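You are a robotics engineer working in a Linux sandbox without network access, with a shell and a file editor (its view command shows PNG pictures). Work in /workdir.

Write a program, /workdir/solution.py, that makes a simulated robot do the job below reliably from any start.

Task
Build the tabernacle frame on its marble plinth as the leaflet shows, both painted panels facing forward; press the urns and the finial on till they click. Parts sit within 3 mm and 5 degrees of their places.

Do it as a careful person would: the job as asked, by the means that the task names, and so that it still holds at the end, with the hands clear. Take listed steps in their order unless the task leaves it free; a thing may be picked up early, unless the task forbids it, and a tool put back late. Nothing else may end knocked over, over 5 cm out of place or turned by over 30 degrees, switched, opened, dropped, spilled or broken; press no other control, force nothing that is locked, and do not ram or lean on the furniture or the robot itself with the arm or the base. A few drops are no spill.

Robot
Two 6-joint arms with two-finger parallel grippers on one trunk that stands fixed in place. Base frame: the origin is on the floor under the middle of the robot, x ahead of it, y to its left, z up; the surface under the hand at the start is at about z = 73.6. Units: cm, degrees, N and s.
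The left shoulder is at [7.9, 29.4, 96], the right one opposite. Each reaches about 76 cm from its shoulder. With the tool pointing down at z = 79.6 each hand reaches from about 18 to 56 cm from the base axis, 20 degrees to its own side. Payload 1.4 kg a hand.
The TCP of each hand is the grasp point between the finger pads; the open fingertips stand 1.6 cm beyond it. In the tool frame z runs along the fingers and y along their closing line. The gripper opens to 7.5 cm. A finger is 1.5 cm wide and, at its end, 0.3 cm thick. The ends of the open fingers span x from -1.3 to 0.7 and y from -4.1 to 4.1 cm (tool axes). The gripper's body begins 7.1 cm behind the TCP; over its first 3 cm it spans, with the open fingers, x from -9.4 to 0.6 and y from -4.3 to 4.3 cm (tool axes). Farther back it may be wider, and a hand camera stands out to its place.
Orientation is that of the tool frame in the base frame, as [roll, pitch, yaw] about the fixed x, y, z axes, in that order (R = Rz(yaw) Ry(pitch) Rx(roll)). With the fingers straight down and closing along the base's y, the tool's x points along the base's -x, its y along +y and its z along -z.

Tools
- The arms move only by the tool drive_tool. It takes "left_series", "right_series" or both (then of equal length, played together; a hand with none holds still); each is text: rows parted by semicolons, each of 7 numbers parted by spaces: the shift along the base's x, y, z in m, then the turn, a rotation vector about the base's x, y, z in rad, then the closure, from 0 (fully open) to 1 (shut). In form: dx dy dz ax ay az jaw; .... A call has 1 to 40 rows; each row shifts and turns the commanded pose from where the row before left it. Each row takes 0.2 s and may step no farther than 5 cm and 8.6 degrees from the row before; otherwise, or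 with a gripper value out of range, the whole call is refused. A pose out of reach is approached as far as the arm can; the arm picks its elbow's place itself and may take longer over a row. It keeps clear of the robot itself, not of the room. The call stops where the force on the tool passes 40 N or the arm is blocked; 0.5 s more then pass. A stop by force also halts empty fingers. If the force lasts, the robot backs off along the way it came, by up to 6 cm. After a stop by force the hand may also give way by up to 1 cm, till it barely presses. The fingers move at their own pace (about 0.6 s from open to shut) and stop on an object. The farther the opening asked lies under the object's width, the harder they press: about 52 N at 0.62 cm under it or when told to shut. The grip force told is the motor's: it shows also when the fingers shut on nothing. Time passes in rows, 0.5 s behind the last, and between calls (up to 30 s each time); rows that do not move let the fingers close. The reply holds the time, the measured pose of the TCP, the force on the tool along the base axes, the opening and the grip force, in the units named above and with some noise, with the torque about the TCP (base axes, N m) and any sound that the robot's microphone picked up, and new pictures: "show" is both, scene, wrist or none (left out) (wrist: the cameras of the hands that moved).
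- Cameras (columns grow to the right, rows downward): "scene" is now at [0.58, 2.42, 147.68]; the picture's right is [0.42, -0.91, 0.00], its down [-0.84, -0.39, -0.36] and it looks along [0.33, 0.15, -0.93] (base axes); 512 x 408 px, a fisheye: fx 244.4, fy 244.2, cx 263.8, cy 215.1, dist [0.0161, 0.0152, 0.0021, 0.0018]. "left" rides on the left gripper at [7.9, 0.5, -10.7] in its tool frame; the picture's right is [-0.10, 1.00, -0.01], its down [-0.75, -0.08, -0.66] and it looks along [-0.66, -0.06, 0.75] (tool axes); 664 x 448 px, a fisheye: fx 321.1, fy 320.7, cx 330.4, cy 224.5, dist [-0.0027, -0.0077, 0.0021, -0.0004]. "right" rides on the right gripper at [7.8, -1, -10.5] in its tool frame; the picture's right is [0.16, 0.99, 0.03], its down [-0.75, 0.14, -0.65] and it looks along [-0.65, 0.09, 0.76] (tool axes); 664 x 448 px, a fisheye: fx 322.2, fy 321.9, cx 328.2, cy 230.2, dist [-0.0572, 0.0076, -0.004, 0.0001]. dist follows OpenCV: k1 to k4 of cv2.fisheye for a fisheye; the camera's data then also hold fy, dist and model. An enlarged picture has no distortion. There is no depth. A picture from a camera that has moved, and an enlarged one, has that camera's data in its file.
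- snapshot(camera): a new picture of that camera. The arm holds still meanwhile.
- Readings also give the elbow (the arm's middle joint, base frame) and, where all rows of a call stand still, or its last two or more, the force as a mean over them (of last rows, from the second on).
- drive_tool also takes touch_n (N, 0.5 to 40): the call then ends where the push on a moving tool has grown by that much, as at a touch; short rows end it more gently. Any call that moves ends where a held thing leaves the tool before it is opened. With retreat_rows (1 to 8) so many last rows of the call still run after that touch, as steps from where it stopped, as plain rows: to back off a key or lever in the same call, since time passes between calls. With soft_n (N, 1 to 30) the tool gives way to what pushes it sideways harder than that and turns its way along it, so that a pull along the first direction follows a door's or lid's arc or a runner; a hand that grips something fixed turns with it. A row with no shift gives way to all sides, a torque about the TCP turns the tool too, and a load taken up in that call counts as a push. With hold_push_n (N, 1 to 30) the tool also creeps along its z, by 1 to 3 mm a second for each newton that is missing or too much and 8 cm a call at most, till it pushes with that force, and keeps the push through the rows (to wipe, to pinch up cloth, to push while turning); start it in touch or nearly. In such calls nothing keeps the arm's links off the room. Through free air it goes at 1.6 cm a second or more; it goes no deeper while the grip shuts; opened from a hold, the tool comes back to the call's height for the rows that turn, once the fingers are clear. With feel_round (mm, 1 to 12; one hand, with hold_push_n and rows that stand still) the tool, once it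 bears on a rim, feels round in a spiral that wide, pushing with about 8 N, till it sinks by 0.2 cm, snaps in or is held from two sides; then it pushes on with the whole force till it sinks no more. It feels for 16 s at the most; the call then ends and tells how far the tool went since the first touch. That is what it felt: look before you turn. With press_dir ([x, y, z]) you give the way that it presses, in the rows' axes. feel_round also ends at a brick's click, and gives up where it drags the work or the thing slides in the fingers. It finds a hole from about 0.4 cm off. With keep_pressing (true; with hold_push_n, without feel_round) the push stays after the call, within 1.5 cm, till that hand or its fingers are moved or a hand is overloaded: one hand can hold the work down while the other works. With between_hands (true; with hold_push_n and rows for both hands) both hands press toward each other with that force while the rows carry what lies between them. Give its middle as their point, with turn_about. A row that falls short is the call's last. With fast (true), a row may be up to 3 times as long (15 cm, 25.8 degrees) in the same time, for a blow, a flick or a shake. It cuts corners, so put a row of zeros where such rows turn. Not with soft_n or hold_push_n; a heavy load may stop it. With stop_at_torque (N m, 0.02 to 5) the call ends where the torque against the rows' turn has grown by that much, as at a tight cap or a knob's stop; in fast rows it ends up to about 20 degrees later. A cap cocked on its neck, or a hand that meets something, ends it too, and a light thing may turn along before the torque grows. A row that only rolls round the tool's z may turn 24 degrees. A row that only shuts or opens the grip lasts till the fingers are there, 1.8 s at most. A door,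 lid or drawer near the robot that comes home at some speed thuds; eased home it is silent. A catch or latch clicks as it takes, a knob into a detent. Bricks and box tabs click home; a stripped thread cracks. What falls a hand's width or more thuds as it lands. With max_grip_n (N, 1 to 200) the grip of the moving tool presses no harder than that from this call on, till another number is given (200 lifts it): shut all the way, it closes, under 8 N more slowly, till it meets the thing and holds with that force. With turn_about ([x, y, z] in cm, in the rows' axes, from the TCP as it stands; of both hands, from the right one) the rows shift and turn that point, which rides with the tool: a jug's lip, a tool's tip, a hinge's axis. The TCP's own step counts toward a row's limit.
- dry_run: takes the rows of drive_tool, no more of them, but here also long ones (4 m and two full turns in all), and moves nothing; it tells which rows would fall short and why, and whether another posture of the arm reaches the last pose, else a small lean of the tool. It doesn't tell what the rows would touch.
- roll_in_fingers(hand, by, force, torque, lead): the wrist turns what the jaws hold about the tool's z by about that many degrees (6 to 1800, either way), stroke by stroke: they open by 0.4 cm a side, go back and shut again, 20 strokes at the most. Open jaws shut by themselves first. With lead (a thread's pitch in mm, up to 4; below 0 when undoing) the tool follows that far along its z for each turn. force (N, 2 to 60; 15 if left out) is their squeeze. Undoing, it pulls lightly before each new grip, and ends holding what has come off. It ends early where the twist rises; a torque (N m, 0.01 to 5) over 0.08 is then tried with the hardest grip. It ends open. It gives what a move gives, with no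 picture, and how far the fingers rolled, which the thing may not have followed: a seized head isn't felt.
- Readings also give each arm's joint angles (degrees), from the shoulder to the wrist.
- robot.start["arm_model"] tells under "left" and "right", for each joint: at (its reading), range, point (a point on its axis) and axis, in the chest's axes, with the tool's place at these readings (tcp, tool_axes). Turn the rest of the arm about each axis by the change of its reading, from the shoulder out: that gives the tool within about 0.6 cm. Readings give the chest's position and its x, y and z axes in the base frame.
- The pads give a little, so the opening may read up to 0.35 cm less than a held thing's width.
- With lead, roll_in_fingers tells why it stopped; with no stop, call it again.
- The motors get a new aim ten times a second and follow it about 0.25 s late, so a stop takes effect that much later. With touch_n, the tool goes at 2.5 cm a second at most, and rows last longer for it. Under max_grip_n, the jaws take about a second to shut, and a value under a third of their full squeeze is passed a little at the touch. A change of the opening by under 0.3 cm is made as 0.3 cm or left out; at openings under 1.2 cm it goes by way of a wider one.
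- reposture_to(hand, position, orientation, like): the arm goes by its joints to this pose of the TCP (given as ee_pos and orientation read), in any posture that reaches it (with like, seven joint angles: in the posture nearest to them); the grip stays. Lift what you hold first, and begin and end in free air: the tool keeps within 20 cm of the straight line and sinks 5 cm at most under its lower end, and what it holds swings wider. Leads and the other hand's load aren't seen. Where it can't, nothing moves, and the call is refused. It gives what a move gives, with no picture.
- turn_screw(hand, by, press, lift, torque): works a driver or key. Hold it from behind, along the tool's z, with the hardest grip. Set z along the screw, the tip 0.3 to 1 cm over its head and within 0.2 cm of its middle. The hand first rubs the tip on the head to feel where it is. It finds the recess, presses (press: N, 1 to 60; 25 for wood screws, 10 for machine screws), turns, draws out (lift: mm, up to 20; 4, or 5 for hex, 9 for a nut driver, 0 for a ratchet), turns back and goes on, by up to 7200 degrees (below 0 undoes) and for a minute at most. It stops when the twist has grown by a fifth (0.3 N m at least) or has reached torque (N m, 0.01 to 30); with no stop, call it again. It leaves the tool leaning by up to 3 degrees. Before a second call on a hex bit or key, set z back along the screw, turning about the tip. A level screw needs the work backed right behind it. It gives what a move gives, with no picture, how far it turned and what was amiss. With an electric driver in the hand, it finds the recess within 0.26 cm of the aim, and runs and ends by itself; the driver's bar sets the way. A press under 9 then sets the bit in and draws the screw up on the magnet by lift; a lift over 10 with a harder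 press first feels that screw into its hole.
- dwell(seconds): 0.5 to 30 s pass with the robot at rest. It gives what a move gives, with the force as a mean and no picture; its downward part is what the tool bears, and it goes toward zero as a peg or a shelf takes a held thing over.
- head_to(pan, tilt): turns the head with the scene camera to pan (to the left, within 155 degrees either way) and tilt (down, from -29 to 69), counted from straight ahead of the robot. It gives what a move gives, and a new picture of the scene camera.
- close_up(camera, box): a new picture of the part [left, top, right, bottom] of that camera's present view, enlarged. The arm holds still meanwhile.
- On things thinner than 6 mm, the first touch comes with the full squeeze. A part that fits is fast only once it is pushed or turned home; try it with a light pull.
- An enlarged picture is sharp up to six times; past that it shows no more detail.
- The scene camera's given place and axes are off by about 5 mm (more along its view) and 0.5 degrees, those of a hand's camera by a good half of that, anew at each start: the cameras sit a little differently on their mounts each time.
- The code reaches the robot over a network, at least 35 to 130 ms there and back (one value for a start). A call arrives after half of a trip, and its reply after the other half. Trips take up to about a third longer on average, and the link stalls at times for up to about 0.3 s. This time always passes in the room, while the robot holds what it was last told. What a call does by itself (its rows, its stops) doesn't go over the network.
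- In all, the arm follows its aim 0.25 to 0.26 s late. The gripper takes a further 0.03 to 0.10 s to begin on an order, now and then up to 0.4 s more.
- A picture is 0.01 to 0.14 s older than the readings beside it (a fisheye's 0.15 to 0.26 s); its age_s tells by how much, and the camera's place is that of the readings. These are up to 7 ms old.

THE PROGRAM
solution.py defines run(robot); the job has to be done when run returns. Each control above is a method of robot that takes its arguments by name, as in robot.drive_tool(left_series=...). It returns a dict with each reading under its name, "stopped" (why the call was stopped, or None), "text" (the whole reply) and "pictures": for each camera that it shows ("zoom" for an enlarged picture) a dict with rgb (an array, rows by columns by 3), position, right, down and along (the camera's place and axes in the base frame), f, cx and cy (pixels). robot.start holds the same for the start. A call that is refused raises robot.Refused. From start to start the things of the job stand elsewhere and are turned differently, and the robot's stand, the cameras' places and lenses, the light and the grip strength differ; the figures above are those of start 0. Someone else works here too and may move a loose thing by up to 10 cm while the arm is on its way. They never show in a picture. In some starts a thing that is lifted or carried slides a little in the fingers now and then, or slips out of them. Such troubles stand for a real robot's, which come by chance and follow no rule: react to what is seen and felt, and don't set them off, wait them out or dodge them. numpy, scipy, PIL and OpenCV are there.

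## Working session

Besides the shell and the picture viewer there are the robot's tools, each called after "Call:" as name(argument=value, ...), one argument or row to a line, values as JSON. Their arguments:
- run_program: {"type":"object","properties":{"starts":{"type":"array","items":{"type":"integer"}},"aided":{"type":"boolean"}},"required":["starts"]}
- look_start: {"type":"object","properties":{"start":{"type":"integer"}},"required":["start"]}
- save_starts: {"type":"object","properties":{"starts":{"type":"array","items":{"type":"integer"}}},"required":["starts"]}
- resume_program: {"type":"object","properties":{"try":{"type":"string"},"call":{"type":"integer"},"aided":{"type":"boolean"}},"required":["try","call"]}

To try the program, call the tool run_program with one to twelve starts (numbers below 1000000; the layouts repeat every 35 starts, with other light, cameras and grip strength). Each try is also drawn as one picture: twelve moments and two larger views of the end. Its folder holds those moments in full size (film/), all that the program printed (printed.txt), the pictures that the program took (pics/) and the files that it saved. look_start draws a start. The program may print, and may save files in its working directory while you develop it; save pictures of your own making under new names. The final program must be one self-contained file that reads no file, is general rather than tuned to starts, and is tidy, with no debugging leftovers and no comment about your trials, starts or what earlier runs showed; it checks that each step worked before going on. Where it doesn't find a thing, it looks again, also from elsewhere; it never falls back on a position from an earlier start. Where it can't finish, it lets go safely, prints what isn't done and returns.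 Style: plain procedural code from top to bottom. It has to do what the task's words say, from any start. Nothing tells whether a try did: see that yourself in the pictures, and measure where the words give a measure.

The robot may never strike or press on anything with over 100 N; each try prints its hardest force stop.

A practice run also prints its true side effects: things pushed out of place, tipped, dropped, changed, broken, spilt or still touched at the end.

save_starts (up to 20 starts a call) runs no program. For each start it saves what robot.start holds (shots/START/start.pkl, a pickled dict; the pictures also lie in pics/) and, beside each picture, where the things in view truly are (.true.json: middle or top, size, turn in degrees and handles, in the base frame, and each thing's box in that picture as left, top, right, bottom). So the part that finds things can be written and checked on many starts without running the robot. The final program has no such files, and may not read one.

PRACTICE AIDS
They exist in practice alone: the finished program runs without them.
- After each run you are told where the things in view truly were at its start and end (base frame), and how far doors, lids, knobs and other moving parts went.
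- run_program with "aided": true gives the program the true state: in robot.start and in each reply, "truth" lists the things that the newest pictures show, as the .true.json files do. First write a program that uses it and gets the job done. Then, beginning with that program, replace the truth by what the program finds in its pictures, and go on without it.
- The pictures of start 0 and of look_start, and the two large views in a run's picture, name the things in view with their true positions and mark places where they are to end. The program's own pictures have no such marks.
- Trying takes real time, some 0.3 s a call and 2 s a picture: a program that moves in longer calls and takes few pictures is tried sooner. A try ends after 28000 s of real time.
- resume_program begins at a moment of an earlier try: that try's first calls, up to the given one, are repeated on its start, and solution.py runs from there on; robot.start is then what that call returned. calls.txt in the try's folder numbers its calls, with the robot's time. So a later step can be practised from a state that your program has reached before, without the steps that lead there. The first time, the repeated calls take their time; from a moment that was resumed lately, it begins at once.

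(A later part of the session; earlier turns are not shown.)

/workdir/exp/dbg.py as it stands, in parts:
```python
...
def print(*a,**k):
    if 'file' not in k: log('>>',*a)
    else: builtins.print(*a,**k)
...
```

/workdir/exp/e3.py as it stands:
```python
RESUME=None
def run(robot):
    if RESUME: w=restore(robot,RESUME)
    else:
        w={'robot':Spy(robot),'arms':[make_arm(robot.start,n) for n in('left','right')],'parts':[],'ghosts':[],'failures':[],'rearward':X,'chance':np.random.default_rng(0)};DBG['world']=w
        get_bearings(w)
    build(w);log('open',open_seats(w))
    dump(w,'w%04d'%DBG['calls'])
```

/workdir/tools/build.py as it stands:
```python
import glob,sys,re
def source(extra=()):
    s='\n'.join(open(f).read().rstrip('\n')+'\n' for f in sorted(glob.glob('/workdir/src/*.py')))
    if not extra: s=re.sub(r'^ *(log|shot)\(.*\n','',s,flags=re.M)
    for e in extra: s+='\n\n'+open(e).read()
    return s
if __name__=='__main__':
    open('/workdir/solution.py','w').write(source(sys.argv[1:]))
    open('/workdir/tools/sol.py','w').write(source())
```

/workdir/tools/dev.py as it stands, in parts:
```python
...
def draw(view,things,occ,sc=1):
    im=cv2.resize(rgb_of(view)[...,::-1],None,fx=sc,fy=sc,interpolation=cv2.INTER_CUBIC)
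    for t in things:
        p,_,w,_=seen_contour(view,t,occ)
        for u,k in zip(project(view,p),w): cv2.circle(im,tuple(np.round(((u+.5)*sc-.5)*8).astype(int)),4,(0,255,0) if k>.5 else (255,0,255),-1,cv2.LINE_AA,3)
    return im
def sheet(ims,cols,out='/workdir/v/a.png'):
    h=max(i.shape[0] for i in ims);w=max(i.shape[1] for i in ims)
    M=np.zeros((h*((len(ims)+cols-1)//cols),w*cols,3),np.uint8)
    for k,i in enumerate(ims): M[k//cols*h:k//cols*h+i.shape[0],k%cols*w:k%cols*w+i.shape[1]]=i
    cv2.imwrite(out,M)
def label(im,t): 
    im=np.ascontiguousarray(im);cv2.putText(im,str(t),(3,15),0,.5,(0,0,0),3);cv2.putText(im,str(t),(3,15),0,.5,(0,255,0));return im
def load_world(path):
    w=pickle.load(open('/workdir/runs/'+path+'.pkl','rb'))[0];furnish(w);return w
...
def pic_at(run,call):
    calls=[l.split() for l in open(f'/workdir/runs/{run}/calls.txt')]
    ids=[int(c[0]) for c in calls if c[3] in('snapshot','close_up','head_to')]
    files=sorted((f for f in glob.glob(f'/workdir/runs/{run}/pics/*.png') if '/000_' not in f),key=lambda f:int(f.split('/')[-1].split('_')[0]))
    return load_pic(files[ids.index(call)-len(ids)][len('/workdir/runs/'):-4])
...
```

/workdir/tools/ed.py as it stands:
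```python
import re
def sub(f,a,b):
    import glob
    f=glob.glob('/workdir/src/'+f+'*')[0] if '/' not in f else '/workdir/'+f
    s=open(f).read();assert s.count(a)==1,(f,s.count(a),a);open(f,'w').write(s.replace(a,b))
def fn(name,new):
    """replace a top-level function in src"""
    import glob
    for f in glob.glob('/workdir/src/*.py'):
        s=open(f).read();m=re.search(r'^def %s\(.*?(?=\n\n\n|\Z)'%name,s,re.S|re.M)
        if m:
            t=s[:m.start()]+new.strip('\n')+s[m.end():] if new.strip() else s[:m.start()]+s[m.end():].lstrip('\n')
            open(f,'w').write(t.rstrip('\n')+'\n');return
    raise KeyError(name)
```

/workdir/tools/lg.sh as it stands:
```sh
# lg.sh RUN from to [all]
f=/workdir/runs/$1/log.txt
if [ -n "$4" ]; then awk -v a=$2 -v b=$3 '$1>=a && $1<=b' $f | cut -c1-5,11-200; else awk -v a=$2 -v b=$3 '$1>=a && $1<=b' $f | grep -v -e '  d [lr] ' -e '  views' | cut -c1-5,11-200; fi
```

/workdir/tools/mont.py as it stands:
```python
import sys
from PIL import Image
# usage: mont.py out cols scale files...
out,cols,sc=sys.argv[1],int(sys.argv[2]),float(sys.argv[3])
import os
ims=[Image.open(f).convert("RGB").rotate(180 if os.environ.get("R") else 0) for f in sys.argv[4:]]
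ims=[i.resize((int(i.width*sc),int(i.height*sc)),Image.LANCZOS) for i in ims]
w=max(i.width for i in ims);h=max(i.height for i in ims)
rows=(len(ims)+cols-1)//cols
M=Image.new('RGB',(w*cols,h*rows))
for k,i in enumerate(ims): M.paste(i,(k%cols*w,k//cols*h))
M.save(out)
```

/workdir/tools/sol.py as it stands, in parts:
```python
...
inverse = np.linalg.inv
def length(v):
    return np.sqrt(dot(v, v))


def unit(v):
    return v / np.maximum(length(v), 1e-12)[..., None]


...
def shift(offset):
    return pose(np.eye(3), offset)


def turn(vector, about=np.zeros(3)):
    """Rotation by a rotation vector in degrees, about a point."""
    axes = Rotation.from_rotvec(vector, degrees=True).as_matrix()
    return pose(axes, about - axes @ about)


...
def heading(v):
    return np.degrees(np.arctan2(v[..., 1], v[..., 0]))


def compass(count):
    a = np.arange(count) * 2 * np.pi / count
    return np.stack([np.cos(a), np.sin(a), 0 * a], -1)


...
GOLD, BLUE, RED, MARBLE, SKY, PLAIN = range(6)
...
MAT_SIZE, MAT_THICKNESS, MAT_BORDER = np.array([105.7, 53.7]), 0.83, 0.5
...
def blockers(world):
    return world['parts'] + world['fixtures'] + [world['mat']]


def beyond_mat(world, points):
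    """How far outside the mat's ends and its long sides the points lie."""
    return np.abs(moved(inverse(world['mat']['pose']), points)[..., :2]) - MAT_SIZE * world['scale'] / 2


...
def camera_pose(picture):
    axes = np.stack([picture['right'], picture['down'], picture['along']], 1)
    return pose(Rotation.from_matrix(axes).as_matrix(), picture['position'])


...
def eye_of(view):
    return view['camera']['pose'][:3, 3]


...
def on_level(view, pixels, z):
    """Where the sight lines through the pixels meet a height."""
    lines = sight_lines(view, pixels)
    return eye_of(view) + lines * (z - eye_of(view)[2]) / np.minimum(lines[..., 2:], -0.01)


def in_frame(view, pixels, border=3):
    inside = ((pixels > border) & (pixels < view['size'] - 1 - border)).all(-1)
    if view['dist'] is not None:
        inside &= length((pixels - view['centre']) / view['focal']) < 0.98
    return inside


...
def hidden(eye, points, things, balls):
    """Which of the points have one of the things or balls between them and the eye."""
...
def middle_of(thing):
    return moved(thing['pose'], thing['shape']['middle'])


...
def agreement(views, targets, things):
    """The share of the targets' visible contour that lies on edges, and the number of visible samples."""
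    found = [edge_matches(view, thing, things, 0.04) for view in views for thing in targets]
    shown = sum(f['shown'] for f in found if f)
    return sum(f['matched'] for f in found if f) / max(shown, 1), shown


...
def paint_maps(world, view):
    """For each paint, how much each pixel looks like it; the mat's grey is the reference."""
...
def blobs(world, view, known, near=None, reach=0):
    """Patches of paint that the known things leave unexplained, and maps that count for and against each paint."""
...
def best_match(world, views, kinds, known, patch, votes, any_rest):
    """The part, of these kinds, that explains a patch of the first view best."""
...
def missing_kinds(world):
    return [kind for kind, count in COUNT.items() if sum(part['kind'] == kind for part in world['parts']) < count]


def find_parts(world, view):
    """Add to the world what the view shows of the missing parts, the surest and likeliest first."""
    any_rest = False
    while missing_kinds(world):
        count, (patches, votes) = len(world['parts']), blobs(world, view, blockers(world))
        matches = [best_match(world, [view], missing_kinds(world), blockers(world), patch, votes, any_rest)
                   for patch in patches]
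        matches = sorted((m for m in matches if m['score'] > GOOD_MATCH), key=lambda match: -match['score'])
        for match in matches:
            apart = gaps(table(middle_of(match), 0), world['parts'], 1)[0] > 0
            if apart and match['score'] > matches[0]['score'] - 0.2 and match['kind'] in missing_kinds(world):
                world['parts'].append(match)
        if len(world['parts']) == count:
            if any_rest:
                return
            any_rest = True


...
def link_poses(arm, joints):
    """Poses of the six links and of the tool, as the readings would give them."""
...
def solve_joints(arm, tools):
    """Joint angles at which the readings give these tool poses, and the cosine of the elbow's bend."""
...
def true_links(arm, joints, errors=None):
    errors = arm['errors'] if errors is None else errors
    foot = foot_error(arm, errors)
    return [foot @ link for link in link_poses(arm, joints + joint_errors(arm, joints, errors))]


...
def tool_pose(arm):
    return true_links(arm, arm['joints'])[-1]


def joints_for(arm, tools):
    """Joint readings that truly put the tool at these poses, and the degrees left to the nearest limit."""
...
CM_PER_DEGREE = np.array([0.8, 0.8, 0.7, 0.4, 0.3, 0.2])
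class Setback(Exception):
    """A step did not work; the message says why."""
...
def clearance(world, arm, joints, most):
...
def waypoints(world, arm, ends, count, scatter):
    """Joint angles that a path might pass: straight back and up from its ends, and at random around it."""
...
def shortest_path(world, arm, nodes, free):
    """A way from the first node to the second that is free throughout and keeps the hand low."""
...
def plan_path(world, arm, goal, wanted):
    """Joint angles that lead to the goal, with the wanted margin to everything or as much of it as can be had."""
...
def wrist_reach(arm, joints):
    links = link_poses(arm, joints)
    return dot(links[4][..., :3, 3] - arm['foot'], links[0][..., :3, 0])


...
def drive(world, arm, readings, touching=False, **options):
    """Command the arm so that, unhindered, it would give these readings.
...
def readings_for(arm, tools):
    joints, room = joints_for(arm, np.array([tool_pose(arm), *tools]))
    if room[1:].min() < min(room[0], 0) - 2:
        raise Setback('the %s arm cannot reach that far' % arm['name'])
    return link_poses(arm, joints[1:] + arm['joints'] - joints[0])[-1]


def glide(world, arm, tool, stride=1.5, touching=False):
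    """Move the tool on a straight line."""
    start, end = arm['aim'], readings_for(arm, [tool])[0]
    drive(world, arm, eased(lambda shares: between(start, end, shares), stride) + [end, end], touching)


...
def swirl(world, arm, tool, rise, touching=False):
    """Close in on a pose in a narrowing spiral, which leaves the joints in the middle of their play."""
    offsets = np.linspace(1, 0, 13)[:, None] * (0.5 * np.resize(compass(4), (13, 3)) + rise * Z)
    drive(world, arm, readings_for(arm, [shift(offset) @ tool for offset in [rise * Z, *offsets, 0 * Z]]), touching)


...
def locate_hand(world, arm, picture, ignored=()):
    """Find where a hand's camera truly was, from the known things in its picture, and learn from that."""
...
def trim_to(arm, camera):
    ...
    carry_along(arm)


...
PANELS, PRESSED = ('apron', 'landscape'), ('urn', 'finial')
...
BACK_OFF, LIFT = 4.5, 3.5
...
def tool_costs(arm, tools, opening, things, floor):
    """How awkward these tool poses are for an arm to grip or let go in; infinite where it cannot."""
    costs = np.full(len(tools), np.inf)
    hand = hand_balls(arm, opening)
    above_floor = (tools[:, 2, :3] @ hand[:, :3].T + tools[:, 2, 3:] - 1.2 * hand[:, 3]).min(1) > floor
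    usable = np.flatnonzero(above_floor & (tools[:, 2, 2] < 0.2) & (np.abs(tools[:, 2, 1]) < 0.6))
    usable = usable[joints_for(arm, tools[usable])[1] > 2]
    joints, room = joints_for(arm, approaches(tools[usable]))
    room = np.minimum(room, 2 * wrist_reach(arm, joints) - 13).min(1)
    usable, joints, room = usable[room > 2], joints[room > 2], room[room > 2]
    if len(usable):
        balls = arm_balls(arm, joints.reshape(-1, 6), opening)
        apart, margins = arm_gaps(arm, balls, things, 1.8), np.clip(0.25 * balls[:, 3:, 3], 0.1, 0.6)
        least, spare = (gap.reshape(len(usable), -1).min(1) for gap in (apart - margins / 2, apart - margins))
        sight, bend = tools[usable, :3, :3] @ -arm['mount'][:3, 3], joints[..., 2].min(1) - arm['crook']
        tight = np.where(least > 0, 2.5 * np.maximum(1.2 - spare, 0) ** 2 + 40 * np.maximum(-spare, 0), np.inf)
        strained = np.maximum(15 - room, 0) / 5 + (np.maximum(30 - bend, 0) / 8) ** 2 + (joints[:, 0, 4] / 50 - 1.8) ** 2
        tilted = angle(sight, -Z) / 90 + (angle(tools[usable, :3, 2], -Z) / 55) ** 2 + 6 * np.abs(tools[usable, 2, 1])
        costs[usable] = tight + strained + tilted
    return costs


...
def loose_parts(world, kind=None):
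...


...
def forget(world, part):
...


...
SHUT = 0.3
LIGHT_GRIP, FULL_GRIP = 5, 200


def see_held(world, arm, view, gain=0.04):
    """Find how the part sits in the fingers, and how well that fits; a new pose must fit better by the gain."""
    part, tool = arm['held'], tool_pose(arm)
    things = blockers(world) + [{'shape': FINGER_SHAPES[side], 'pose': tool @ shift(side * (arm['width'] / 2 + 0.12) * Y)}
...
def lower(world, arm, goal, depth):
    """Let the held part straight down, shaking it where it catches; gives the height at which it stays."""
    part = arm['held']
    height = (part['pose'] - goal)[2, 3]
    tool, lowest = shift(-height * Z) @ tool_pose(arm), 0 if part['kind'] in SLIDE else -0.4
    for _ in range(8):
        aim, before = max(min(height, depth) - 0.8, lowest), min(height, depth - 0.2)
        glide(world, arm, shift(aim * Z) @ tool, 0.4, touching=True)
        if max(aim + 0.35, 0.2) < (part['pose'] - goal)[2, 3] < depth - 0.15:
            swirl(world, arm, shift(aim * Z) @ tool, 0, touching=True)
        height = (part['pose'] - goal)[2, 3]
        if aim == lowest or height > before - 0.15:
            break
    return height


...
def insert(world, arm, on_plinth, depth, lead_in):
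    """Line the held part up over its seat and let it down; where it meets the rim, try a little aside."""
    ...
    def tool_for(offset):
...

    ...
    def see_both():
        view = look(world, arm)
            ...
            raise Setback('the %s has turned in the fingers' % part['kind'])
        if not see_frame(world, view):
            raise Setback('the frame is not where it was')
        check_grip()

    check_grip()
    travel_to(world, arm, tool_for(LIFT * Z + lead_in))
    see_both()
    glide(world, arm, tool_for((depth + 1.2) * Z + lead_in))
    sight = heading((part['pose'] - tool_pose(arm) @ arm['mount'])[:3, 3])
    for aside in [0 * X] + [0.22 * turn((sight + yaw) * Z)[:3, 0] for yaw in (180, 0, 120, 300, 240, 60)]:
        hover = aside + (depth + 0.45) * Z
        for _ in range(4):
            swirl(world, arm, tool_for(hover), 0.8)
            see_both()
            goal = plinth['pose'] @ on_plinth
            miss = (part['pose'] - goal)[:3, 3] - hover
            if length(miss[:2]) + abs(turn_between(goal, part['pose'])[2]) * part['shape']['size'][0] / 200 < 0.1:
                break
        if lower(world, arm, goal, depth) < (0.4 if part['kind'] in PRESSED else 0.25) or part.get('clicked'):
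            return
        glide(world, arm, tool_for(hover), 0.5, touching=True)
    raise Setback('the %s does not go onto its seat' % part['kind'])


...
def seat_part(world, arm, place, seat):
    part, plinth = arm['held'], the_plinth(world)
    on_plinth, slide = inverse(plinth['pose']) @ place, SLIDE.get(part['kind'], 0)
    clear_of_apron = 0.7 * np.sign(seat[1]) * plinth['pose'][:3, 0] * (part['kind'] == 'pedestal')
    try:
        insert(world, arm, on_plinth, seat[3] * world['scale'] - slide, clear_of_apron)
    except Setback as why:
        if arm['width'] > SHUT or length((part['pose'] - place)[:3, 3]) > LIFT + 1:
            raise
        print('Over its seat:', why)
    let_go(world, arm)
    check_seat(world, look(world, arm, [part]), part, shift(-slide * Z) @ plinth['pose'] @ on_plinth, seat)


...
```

```bash
cd /workdir/tools && cat > t2.py <<'EOF'
from ed import *
fn('waypoints','''def waypoints(world, arm, ends):
    """Joint angles that a path might pass: back and up from its ends, then at random ever wider around it."""
    tools, chance, count = true_links(arm, ends)[-1], world['chance'], 500
    retreats = np.vstack([shift(up * Z) @ tools @ shift(-back * Z) for back in (0, 3, 7, 13) for up in (0, 3, 7, 13)])
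    scattered = ends[0] + np.clip(chance.uniform(-0.3, 1.3, (count, 1)), 0, 1) * (ends[1] - ends[0])
    scattered += chance.normal(size=(count, 6)) * np.linspace(2, 25, count)[:, None] / np.sqrt(CM_PER_DEGREE)
    joints = np.clip(np.vstack([joints_for(arm, retreats[2:])[0], scattered]),
                     np.maximum(arm['limits'][:, 0] + 3, [-90, -90, arm['crook'] + 12, -90, 20, -180]),
                     np.minimum(arm['limits'][:, 1] - 3, [120, 120, 170, 90, 160, 180]))
    return joints[wrist_reach(arm, joints) > 7]


def joint_distances(first, second):
    return cdist(np.atleast_2d(first) * CM_PER_DEGREE, np.atleast_2d(second) * CM_PER_DEGREE)


def joint_line(a, b):
    return np.linspace(a, b, int(joint_distances(a, b)[0, 0] / 1.2) + 3)
''')
fn('shortest_path','''def shortest_path(world, arm, nodes, free):
    """A short way from the first node to the second that is free throughout and keeps the hand low."""
    heights = link_poses(arm, nodes)[-1][:, 2, 3] - world['mat']['pose'][2, 3]
    costs, checked = (joint_distances(nodes, nodes) + 5) * (1 + np.add.outer(heights, heights) / 100), set()
    for _ in range(len(nodes)):
        total, before = dijkstra(costs, indices=0, return_predecessors=True)
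        if np.isinf(total[1]):
            break
        route = [1]
        while route[0]:
            route.insert(0, before[route[0]])
        for a, b in (pair for pair in zip(route, route[1:]) if pair not in checked):
            if not free(joint_line(nodes[a], nodes[b])).all():
                costs[a, b] = costs[b, a] = 0
                break
            checked.add((a, b))
        else:
            return list(nodes[route])
    return None


def winding_path(ends, nodes, free):
    """Any free way between the ends, found by growing a tree of routes from each toward the nodes."""
    trees = [[[end]] for end in ends]

    def grow(tree, node):
        route = tree[joint_distances([route[-1] for route in tree], node).argmin()]
        line = joint_line(route[-1], node)
        count = np.append(free(line), False).argmin()
        tree.append(route + [node if count == len(line) else line[count * 2 // 3]])
        return count == len(line)

    for node, side in itertools.product(nodes, (0, 1)):
        grow(trees[side], node)
        if grow(trees[1 - side], trees[side][-1][-1]):
            route, kept = trees[0][-1] + trees[1][-1][-2::-1], [0]
            while kept[-1] < len(route) - 1:
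                kept.append(max(k for k in range(kept[-1] + 1, len(route))
                                if k == kept[-1] + 1 or free(joint_line(route[kept[-1]], route[k])).all()))
            return [route[k] for k in kept]
    return None
''')
fn('plan_path','''def plan_path(world, arm, goal, wanted):
    """Joint angles that lead to the goal, with the wanted margin to everything or as much of it as can be had."""
    ends = np.array([arm['joints'], goal])
    at_ends = clearance(world, arm, ends, wanted + 1) - 0.15
    for margin in (wanted, 0.6 * wanted, 0.4):

        def free(joints):
            needed = (at_ends + margin / 15 * joint_distances(joints, ends)).min(1)
            return clearance(world, arm, joints, margin + 0.1) >= np.minimum(needed, margin)

        nodes = waypoints(world, arm, ends)
        nodes = nodes[free(nodes)]
        path = shortest_path(world, arm, np.vstack([ends, nodes[:120]]), free) or winding_path(ends, nodes, free)
        if path:
            return path
    raise Setback('no clear way for the %s arm' % arm['name'])
''')
EOF
python t2.py; cat > t1.py <<'EOF'
from dev import *
for w,side,q in pickle.load(open('/tmp/paths.pkl','rb')):
    arm=w['arms'][side]
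    for i in range(6):
        t=time.time()
        try: p=plan_path(w,arm,q,1.5);L=np.vstack([joint_line(a,b) for a,b in zip(p,p[1:])]);print(len(p),len(L),'min %.2f'%clearance(w,arm,L,3).min(),'%.1fs'%(time.time()-t))
        except Setback: print('fail',time.time()-t)
    print()
EOF
python t1.py
```

```text
3 94 min 2.54 1.7s
4 97 min 2.19 2.3s
3 90 min 1.78 1.4s
3 92 min 1.67 1.6s
4 96 min 2.54 1.6s
4 120 min 2.54 2.0s

4 98 min 1.86 0.7s
4 98 min 1.86 0.7s
4 98 min 1.86 0.7s
4 98 min 1.86 0.7s
4 98 min 1.86 0.7s
4 98 min 1.86 0.6s

4 70 min 1.26 0.3s
4 69 min 1.26 0.5s
4 69 min 1.26 0.5s
4 46 min 1.26 0.3s
4 69 min 1.26 0.5s
4 69 min 1.26 0.5s
```

```bash
cd /workdir/tools && cat > t2.py <<'EOF'
from ed import *
fn('swirl','''def swoop(world, arm, tool, aside):
    """Rise to one side, then come straight down to a pose; from there the tool goes on downward without swerving."""
    across = unit(np.cross(Z, tool[:3, 3] - arm['foot']))
    top = shift(2 * Z + aside + np.copysign(0.6, across @ aside + 1e-6) * across) @ tool @ turn(2 * Z)
    rising = [shift(aside + height * Z) @ tool for height in (0.3, 1)]
    sinking = [shift(height * Z) @ tool for height in (2, 1.7, 1.3, 0.9, 0.55, 0.3, 0.1, 0, 0)]
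    drive(world, arm, readings_for(arm, rising + [top, top] + sinking))


def wiggle(world, arm, tool):
    """Shake the tool about a pose in a narrowing spiral."""
    offsets = np.linspace(0.5, 0, 13)[:, None] * np.resize(compass(4), (13, 3))
    drive(world, arm, readings_for(arm, [shift(offset) @ tool for offset in [*offsets, 0 * Z]]), touching=True)
''')
sub('65',"@ tool @ turn(2 * Z)\n","@ tool @ turn(roll * Z)\n")
sub('65',"""    across = unit(np.cross(Z, tool[:3, 3] - arm['foot']))
""","""    across, roll = unit(np.cross(Z, tool[:3, 3] - arm['foot'])), -2 * arm['side'] * np.sign(arm['joints'][5] - 45)
""")
sub('85',"swirl(world, arm, shift(aim * Z) @ tool, 0, touching=True)","wiggle(world, arm, shift(aim * Z) @ tool)")
sub('85',"""    glide(world, arm, tool_for((depth + 1.2) * Z + lead_in))
    sight = heading((part['pose'] - tool_pose(arm) @ arm['mount'])[:3, 3])
    for aside in [0 * X] + [0.22 * turn((sight + yaw) * Z)[:3, 0] for yaw in (180, 0, 120, 300, 240, 60)]:
        hover = aside + (depth + 0.45) * Z
        for _ in range(4):
            swirl(world, arm, tool_for(hover), 0.8)
""","""    swoop(world, arm, tool_for((depth + 0.9) * Z + lead_in / 2), lead_in)
    see_both()
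    sight = heading((part['pose'] - tool_pose(arm) @ arm['mount'])[:3, 3])
    for far, yaw in TRIES:
        aside = far * turn((sight + yaw) * Z)[:3, 0]
        hover = aside + (depth + 0.45) * Z
        for _ in range(4):
            swoop(world, arm, tool_for(hover), lead_in)
""")
sub('85',"< (0.4 if part['kind'] in PRESSED else 0.25) or","< LOW_ENOUGH.get(part['kind'], 0.25) or")
sub('85',"""LIGHT_GRIP, FULL_GRIP = 5, 200
""","""LIGHT_GRIP, FULL_GRIP = 5, 200

# Where to try a part on its seat: how far aside, and in which direction from the line of sight.
TRIES = [(0, 0), (0.15, 180), (0.15, 0), (0.15, 90), (0.15, 270), (0, 0), *((0.28, yaw) for yaw in (150, 330, 210, 30))]
LOW_ENOUGH = {'capital': 0.7, 'urn': 0.4, 'finial': 0.4}
""")
sub('85',"""        if arm['width'] > SHUT or length((part['pose'] - place)[:3, 3]) > LIFT + 1:
            raise
""","""        if arm['width'] > SHUT or length((part['pose'] - place)[:3, 3]) > LIFT + 1:
            glide(world, arm, shift(clear_of_apron) @ tool_pose(arm))
            raise
""")
sub('80',"strained = np.maximum(15 - room, 0) / 5 + (np.maximum(30 - bend, 0) / 8) ** 2 + (joints[:, 0, 4] / 50 - 1.8) ** 2",
 "strained = 16 * np.exp(-room / 4) + (np.maximum(30 - bend, 0) / 8) ** 2 + (joints[:, 0, 4] / 50 - 1.8) ** 2")
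EOF
python t2.py; cd ..; bash tools/lg.sh 029_start2 90 106; python - <<'EOF'
import sys;sys.path.insert(0,'/workdir/tools')
from dev import *
for d in ('029_start2/k0093','029_start2/w0118','029_start2/w0383','029_start6/w0117'):
    w=load_world(d);print(d,[(p['kind'],middle_of(p).round(1).tolist(),round(float(p['score']),2)) for p in w['parts'] if p['kind'] in('pedestal','capital','finial')])
EOF
python tools/mont.py v/a.png 2 1 runs/029_start2/o0093_find.jpg runs/029_start2/o0105_find.jpg runs/029_start2/o0107_find.jpg runs/029_start2/o0110_find.jpg; ls runs/029_start2/*find*
```

```text
  90    look left [ 55.  28. 111.  39. 112. -97.] m0.78 d0.13 a0.46
  90     seen [0.92 0.77 0.77 0.77] [ 0.03  0.03 -0.02] [-0.07  0.04 -0.07]
  90  dump pedestal
  90  == pedestal 8 left True w3.6 tilt 10 10
  93    look left [41. 63. 47. 68. 82. 99.] m0.83 d0.25 a0.24
  93    find ['pedestal', 'capital'] [] missing ['pedestal', 'capital']
  93  >> Setback: a part is not where it was
 103    find ['pedestal', 'capital'] [('pedestal', 0.83, 0)] missing ['capital']
 105    look right [  6.  47.  50.  72.  89. -99.] m0.85 d0.38 a0.10
 105    find ['capital'] [] missing ['capital']
029_start2/k0093 [('capital', [22.2, -8.5, 73.7], 0.91), ('pedestal', [41.2, -8.9, 76.1], 0.9), ('pedestal', [54.6, -13.2, 76.1], 0.84), ('finial', [63.6, -22.4, 74.7], 0.88)]
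029_start2/w0118 [('capital', [22.2, -8.5, 73.7], 0.91), ('pedestal', [54.6, -13.2, 76.1], 0.84), ('finial', [63.6, -22.4, 74.7], 0.88), ('pedestal', [49.3, -11.5, 76.1], 0.83)]
029_start2/w0383 [('capital', [22.2, -8.5, 73.7], 0.91), ('pedestal', [42.7, 11.7, 77.9], 0.84), ('finial', [63.6, -22.4, 74.7], 0.88), ('pedestal', [30.8, 4.2, 77.9], 0.83)]
029_start6/w0117 [('capital', [34.9, -6.1, 75.7], 0.91), ('pedestal', [56.6, 2.5, 77.4], 0.86), ('capital', [37.2, -10.2, 75.7], 0.85), ('pedestal', [61.0, -6.6, 77.4], 0.8), ('finial', [58.1, -23.3, 75.9], 0.71)]
runs/029_start2/o0012_find.jpg
runs/029_start2/o0042_find.jpg
runs/029_start2/o0045_find.jpg
runs/029_start2/o0047_find.jpg
runs/029_start2/o0050_find.jpg
runs/029_start2/o0053_find.jpg
runs/029_start2/o0055_find.jpg
runs/029_start2/o0093_find.jpg
runs/029_start2/o0103_find.jpg
runs/029_start2/o0105_find.jpg
runs/029_start2/o0107_find.jpg
runs/029_start2/o0110_find.jpg
runs/029_start2/o0113_find.jpg
runs/029_start2/o0116_find.jpg
runs/029_start2/o0118_find.jpg
runs/029_start2/o0393_find.jpg
runs/029_start2/o0470_find.jpg
runs/029_start2/o0758_find.jpg
```

View /workdir/v/a.png

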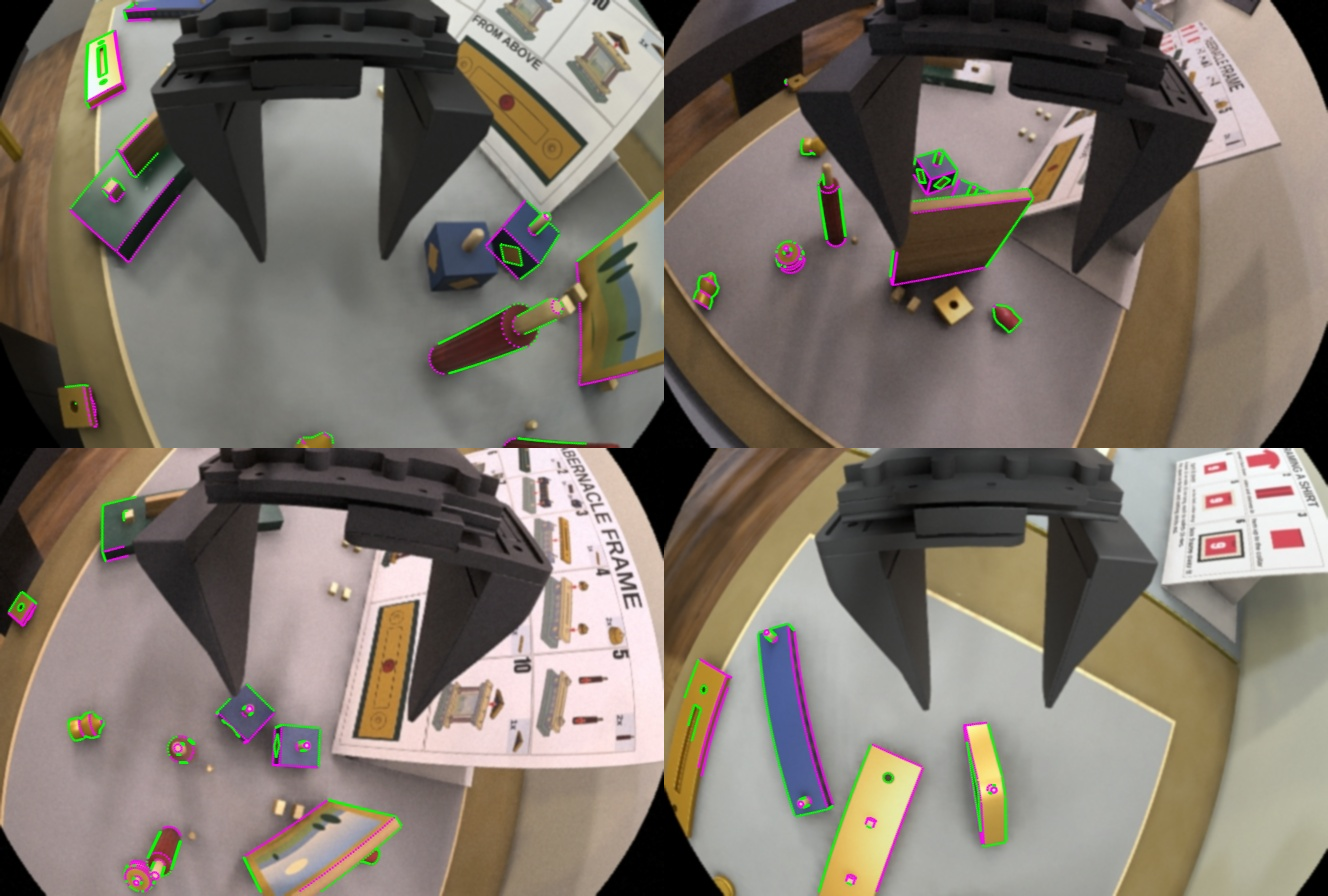

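```bash
cd /workdir/tools && cat >> dev.py <<'EOF'
def view_at(run,c):
    w=load_world('%s/k%04d'%(run,c));p=pic_at(run,c)
    arm=min(w['arms'],key=lambda a:length((a['read']@a['mount'])[:3,3]-p['position']))
    v=locate_hand(w,arm,p);arm['read']=camera_pose(p)@inverse(arm['mount']);arm['joints']=solve_joints(arm,arm['read'])[0];trim_to(arm,v['camera'])
    return w,arm,v
EOF
cat > refind.py <<'EOF'
# python refind.py RUN:call[:kind-to-drop-nearest] ...
from dev import *
ims=[]
for a in sys.argv[1:]:
    run,c,*drop=a.split(':');w,arm,v=view_at(run,int(c))
    for k in drop: forget(w,min(loose_parts(w,k),key=lambda p:length(middle_of(p)-tool_pose(arm)[:3,3])))
    patches,votes=blobs(w,v,blockers(w));print(a,missing_kinds(w),'grey',v['camera']['grey'])
    for p in patches:
        m=best_match(w,[v],missing_kinds(w),blockers(w),p,votes,False)
        if len(p)>8: print('   patch',(v['size']-p.mean(0)).round(),len(p),m.get('kind'),'%.2f'%m['score'],np.round(agreement([v],[m],blockers(w)+[m]),2) if m['score'] else '')
    n=len(w['parts']);find_parts(w,v);print('   ->',[(p['kind'],round(float(p['score']),2)) for p in w['parts'][n:]])
    m=v['paints'];im=np.dstack([m[BLUE]+.5*m[MARBLE],m[GOLD]+.5*m[MARBLE],m[GOLD]+m[RED]]).clip(0,1)*255
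    ims+=[label(draw(v,w['parts'],blockers(w))[::-1,::-1],a),(im*(.4+.6*(np.abs(votes[0])>.01))[...,None]).astype(np.uint8)[::-1,::-1]]
sheet(ims[::2]+ims[1::2],len(ims)//2)
EOF
python refind.py 029_start2:93:pedestal 029_start2:105 029_start6:44
```

```text
029_start2:93:pedestal ['pedestal', 'capital'] grey [-0.01  0.02]
   -> []
029_start2:105 ['capital'] grey [0.08 0.05]
   -> []
029_start6:44 ['finial'] grey [0.07 0.08]
   -> []
```

View /workdir/v/a.png

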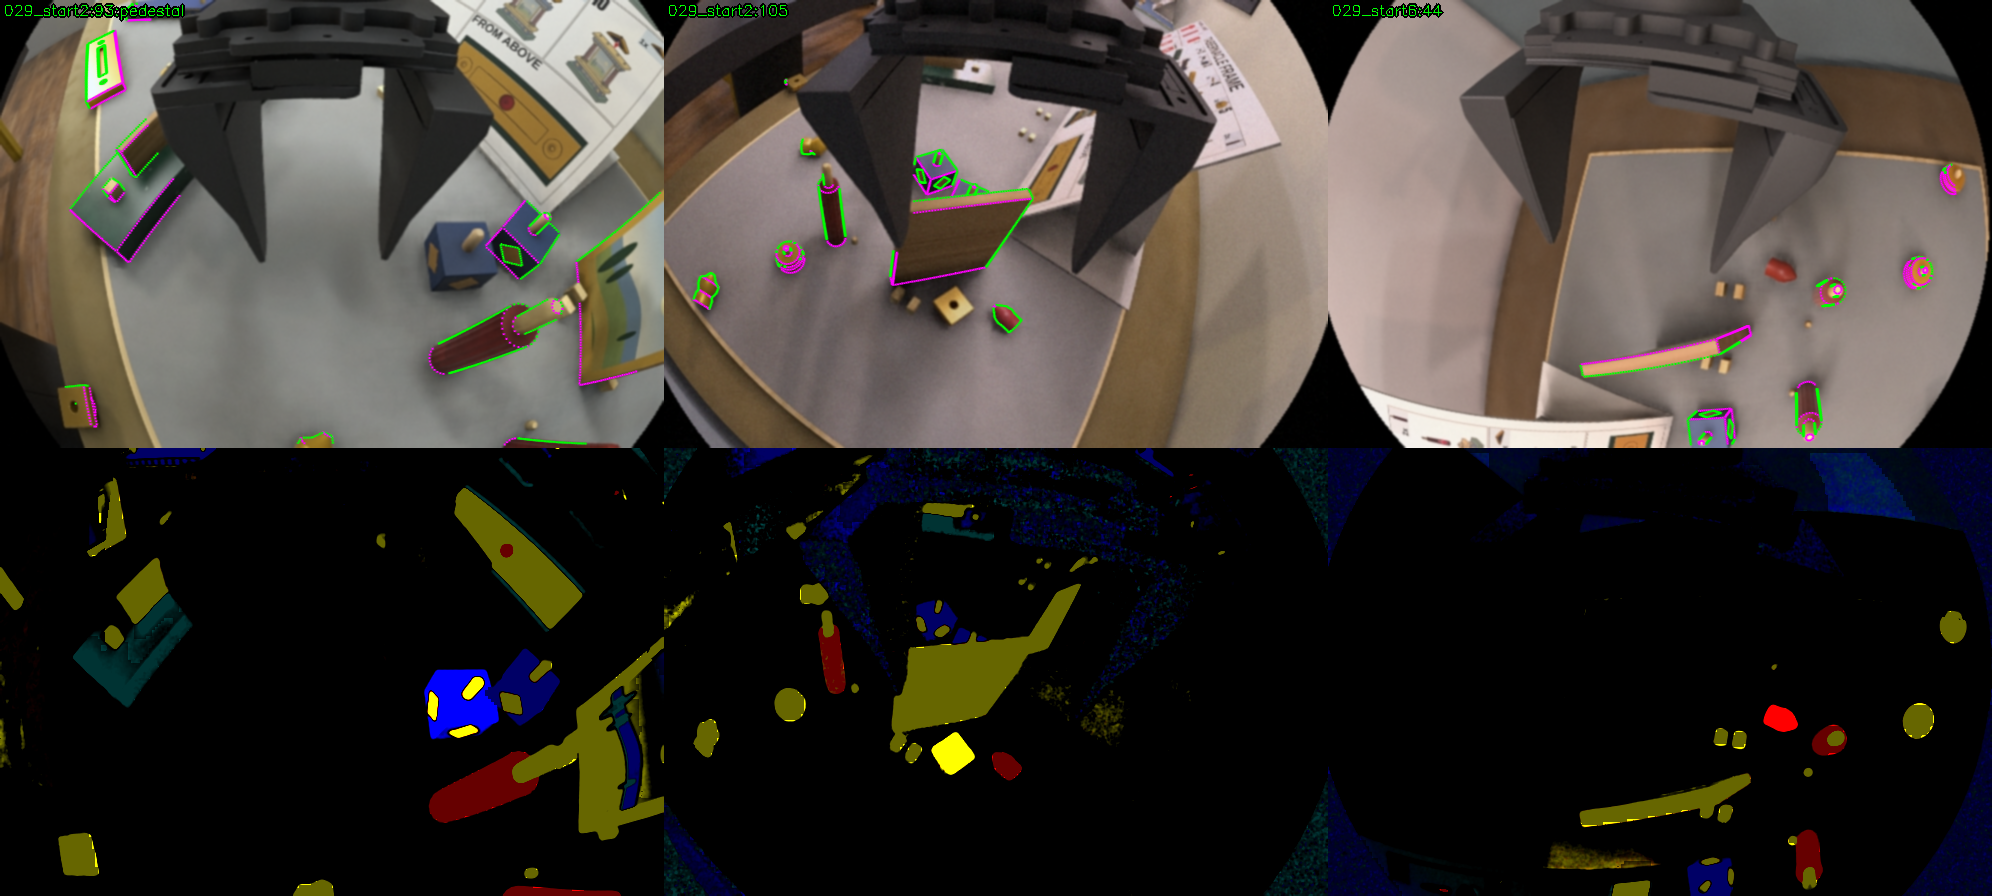

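```bash
cd /workdir/tools && cat > t2.py <<'EOF'
from ed import *
fn('blobs','''def blobs(world, view):
    """Patches of paint that the known things leave unexplained, and maps that count for and against each paint."""
    maps, step, known = paint_maps(world, view), 3, world['parts'] + world['fixtures']
    some = np.max([m[1::step, 1::step] for m in maps], 0) > 0.5
    pixels = np.argwhere(some)[:, ::-1] * step + 1
    points = on_level(view, pixels, world['mat']['pose'][2, 3] - MAT_THICKNESS)
    explained = np.zeros(some.shape, np.uint8)
    explained[some] = ~in_frame(view, pixels) | hidden(eye_of(view), points, known, view['balls'])
    explained = cv2.dilate(explained, np.ones((3, 3)))
    some[some] = beyond_mat(world, points).max(1) < 10
    some = ndimage.binary_fill_holes(ndimage.binary_opening(some & (explained == 0), np.ones((2, 2))))
    labels, count = ndimage.label(some)
    cells = np.argwhere(some)
    patches = [cells[labels[some] == k + 1, ::-1] * step - 0.5 for k in range(count)]
    weight = 1 - cv2.resize(explained.astype(np.float32), view['size'])
    return patches, [(2 * m - 1) * weight for m in maps]
''')
sub('50',"blobs(world, view, blockers(world))","blobs(world, view)")
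EOF
python t2.py; sed -i 's/blobs(w,v,blockers(w))/blobs(w,v)/' refind.py; python refind.py 029_start2:93:pedestal 029_start2:105 029_start6:44; cd ..; python tools/build.py exp/dbg.py exp/e3.py; free -m
```

```text
029_start2:93:pedestal ['pedestal', 'capital'] grey [-0.01  0.02]
   patch [462. 257.] 426 pedestal 0.84 [  0.96 182.59]
   -> [('pedestal', 0.84)]
029_start2:105 ['capital'] grey [0.08 0.05]
   patch [291. 308.] 123 capital 0.82 [ 0.87 53.6 ]
   -> [('capital', 0.82)]
029_start6:44 ['finial'] grey [0.07 0.08]
   patch [454. 273.] 73 finial 0.94 [ 0.99 58.5 ]
   -> [('finial', 0.94)]
               total        used        free      shared  buff/cache   available
Mem:            3984         375        3480          13         358        3608
Swap:              0           0           0
```

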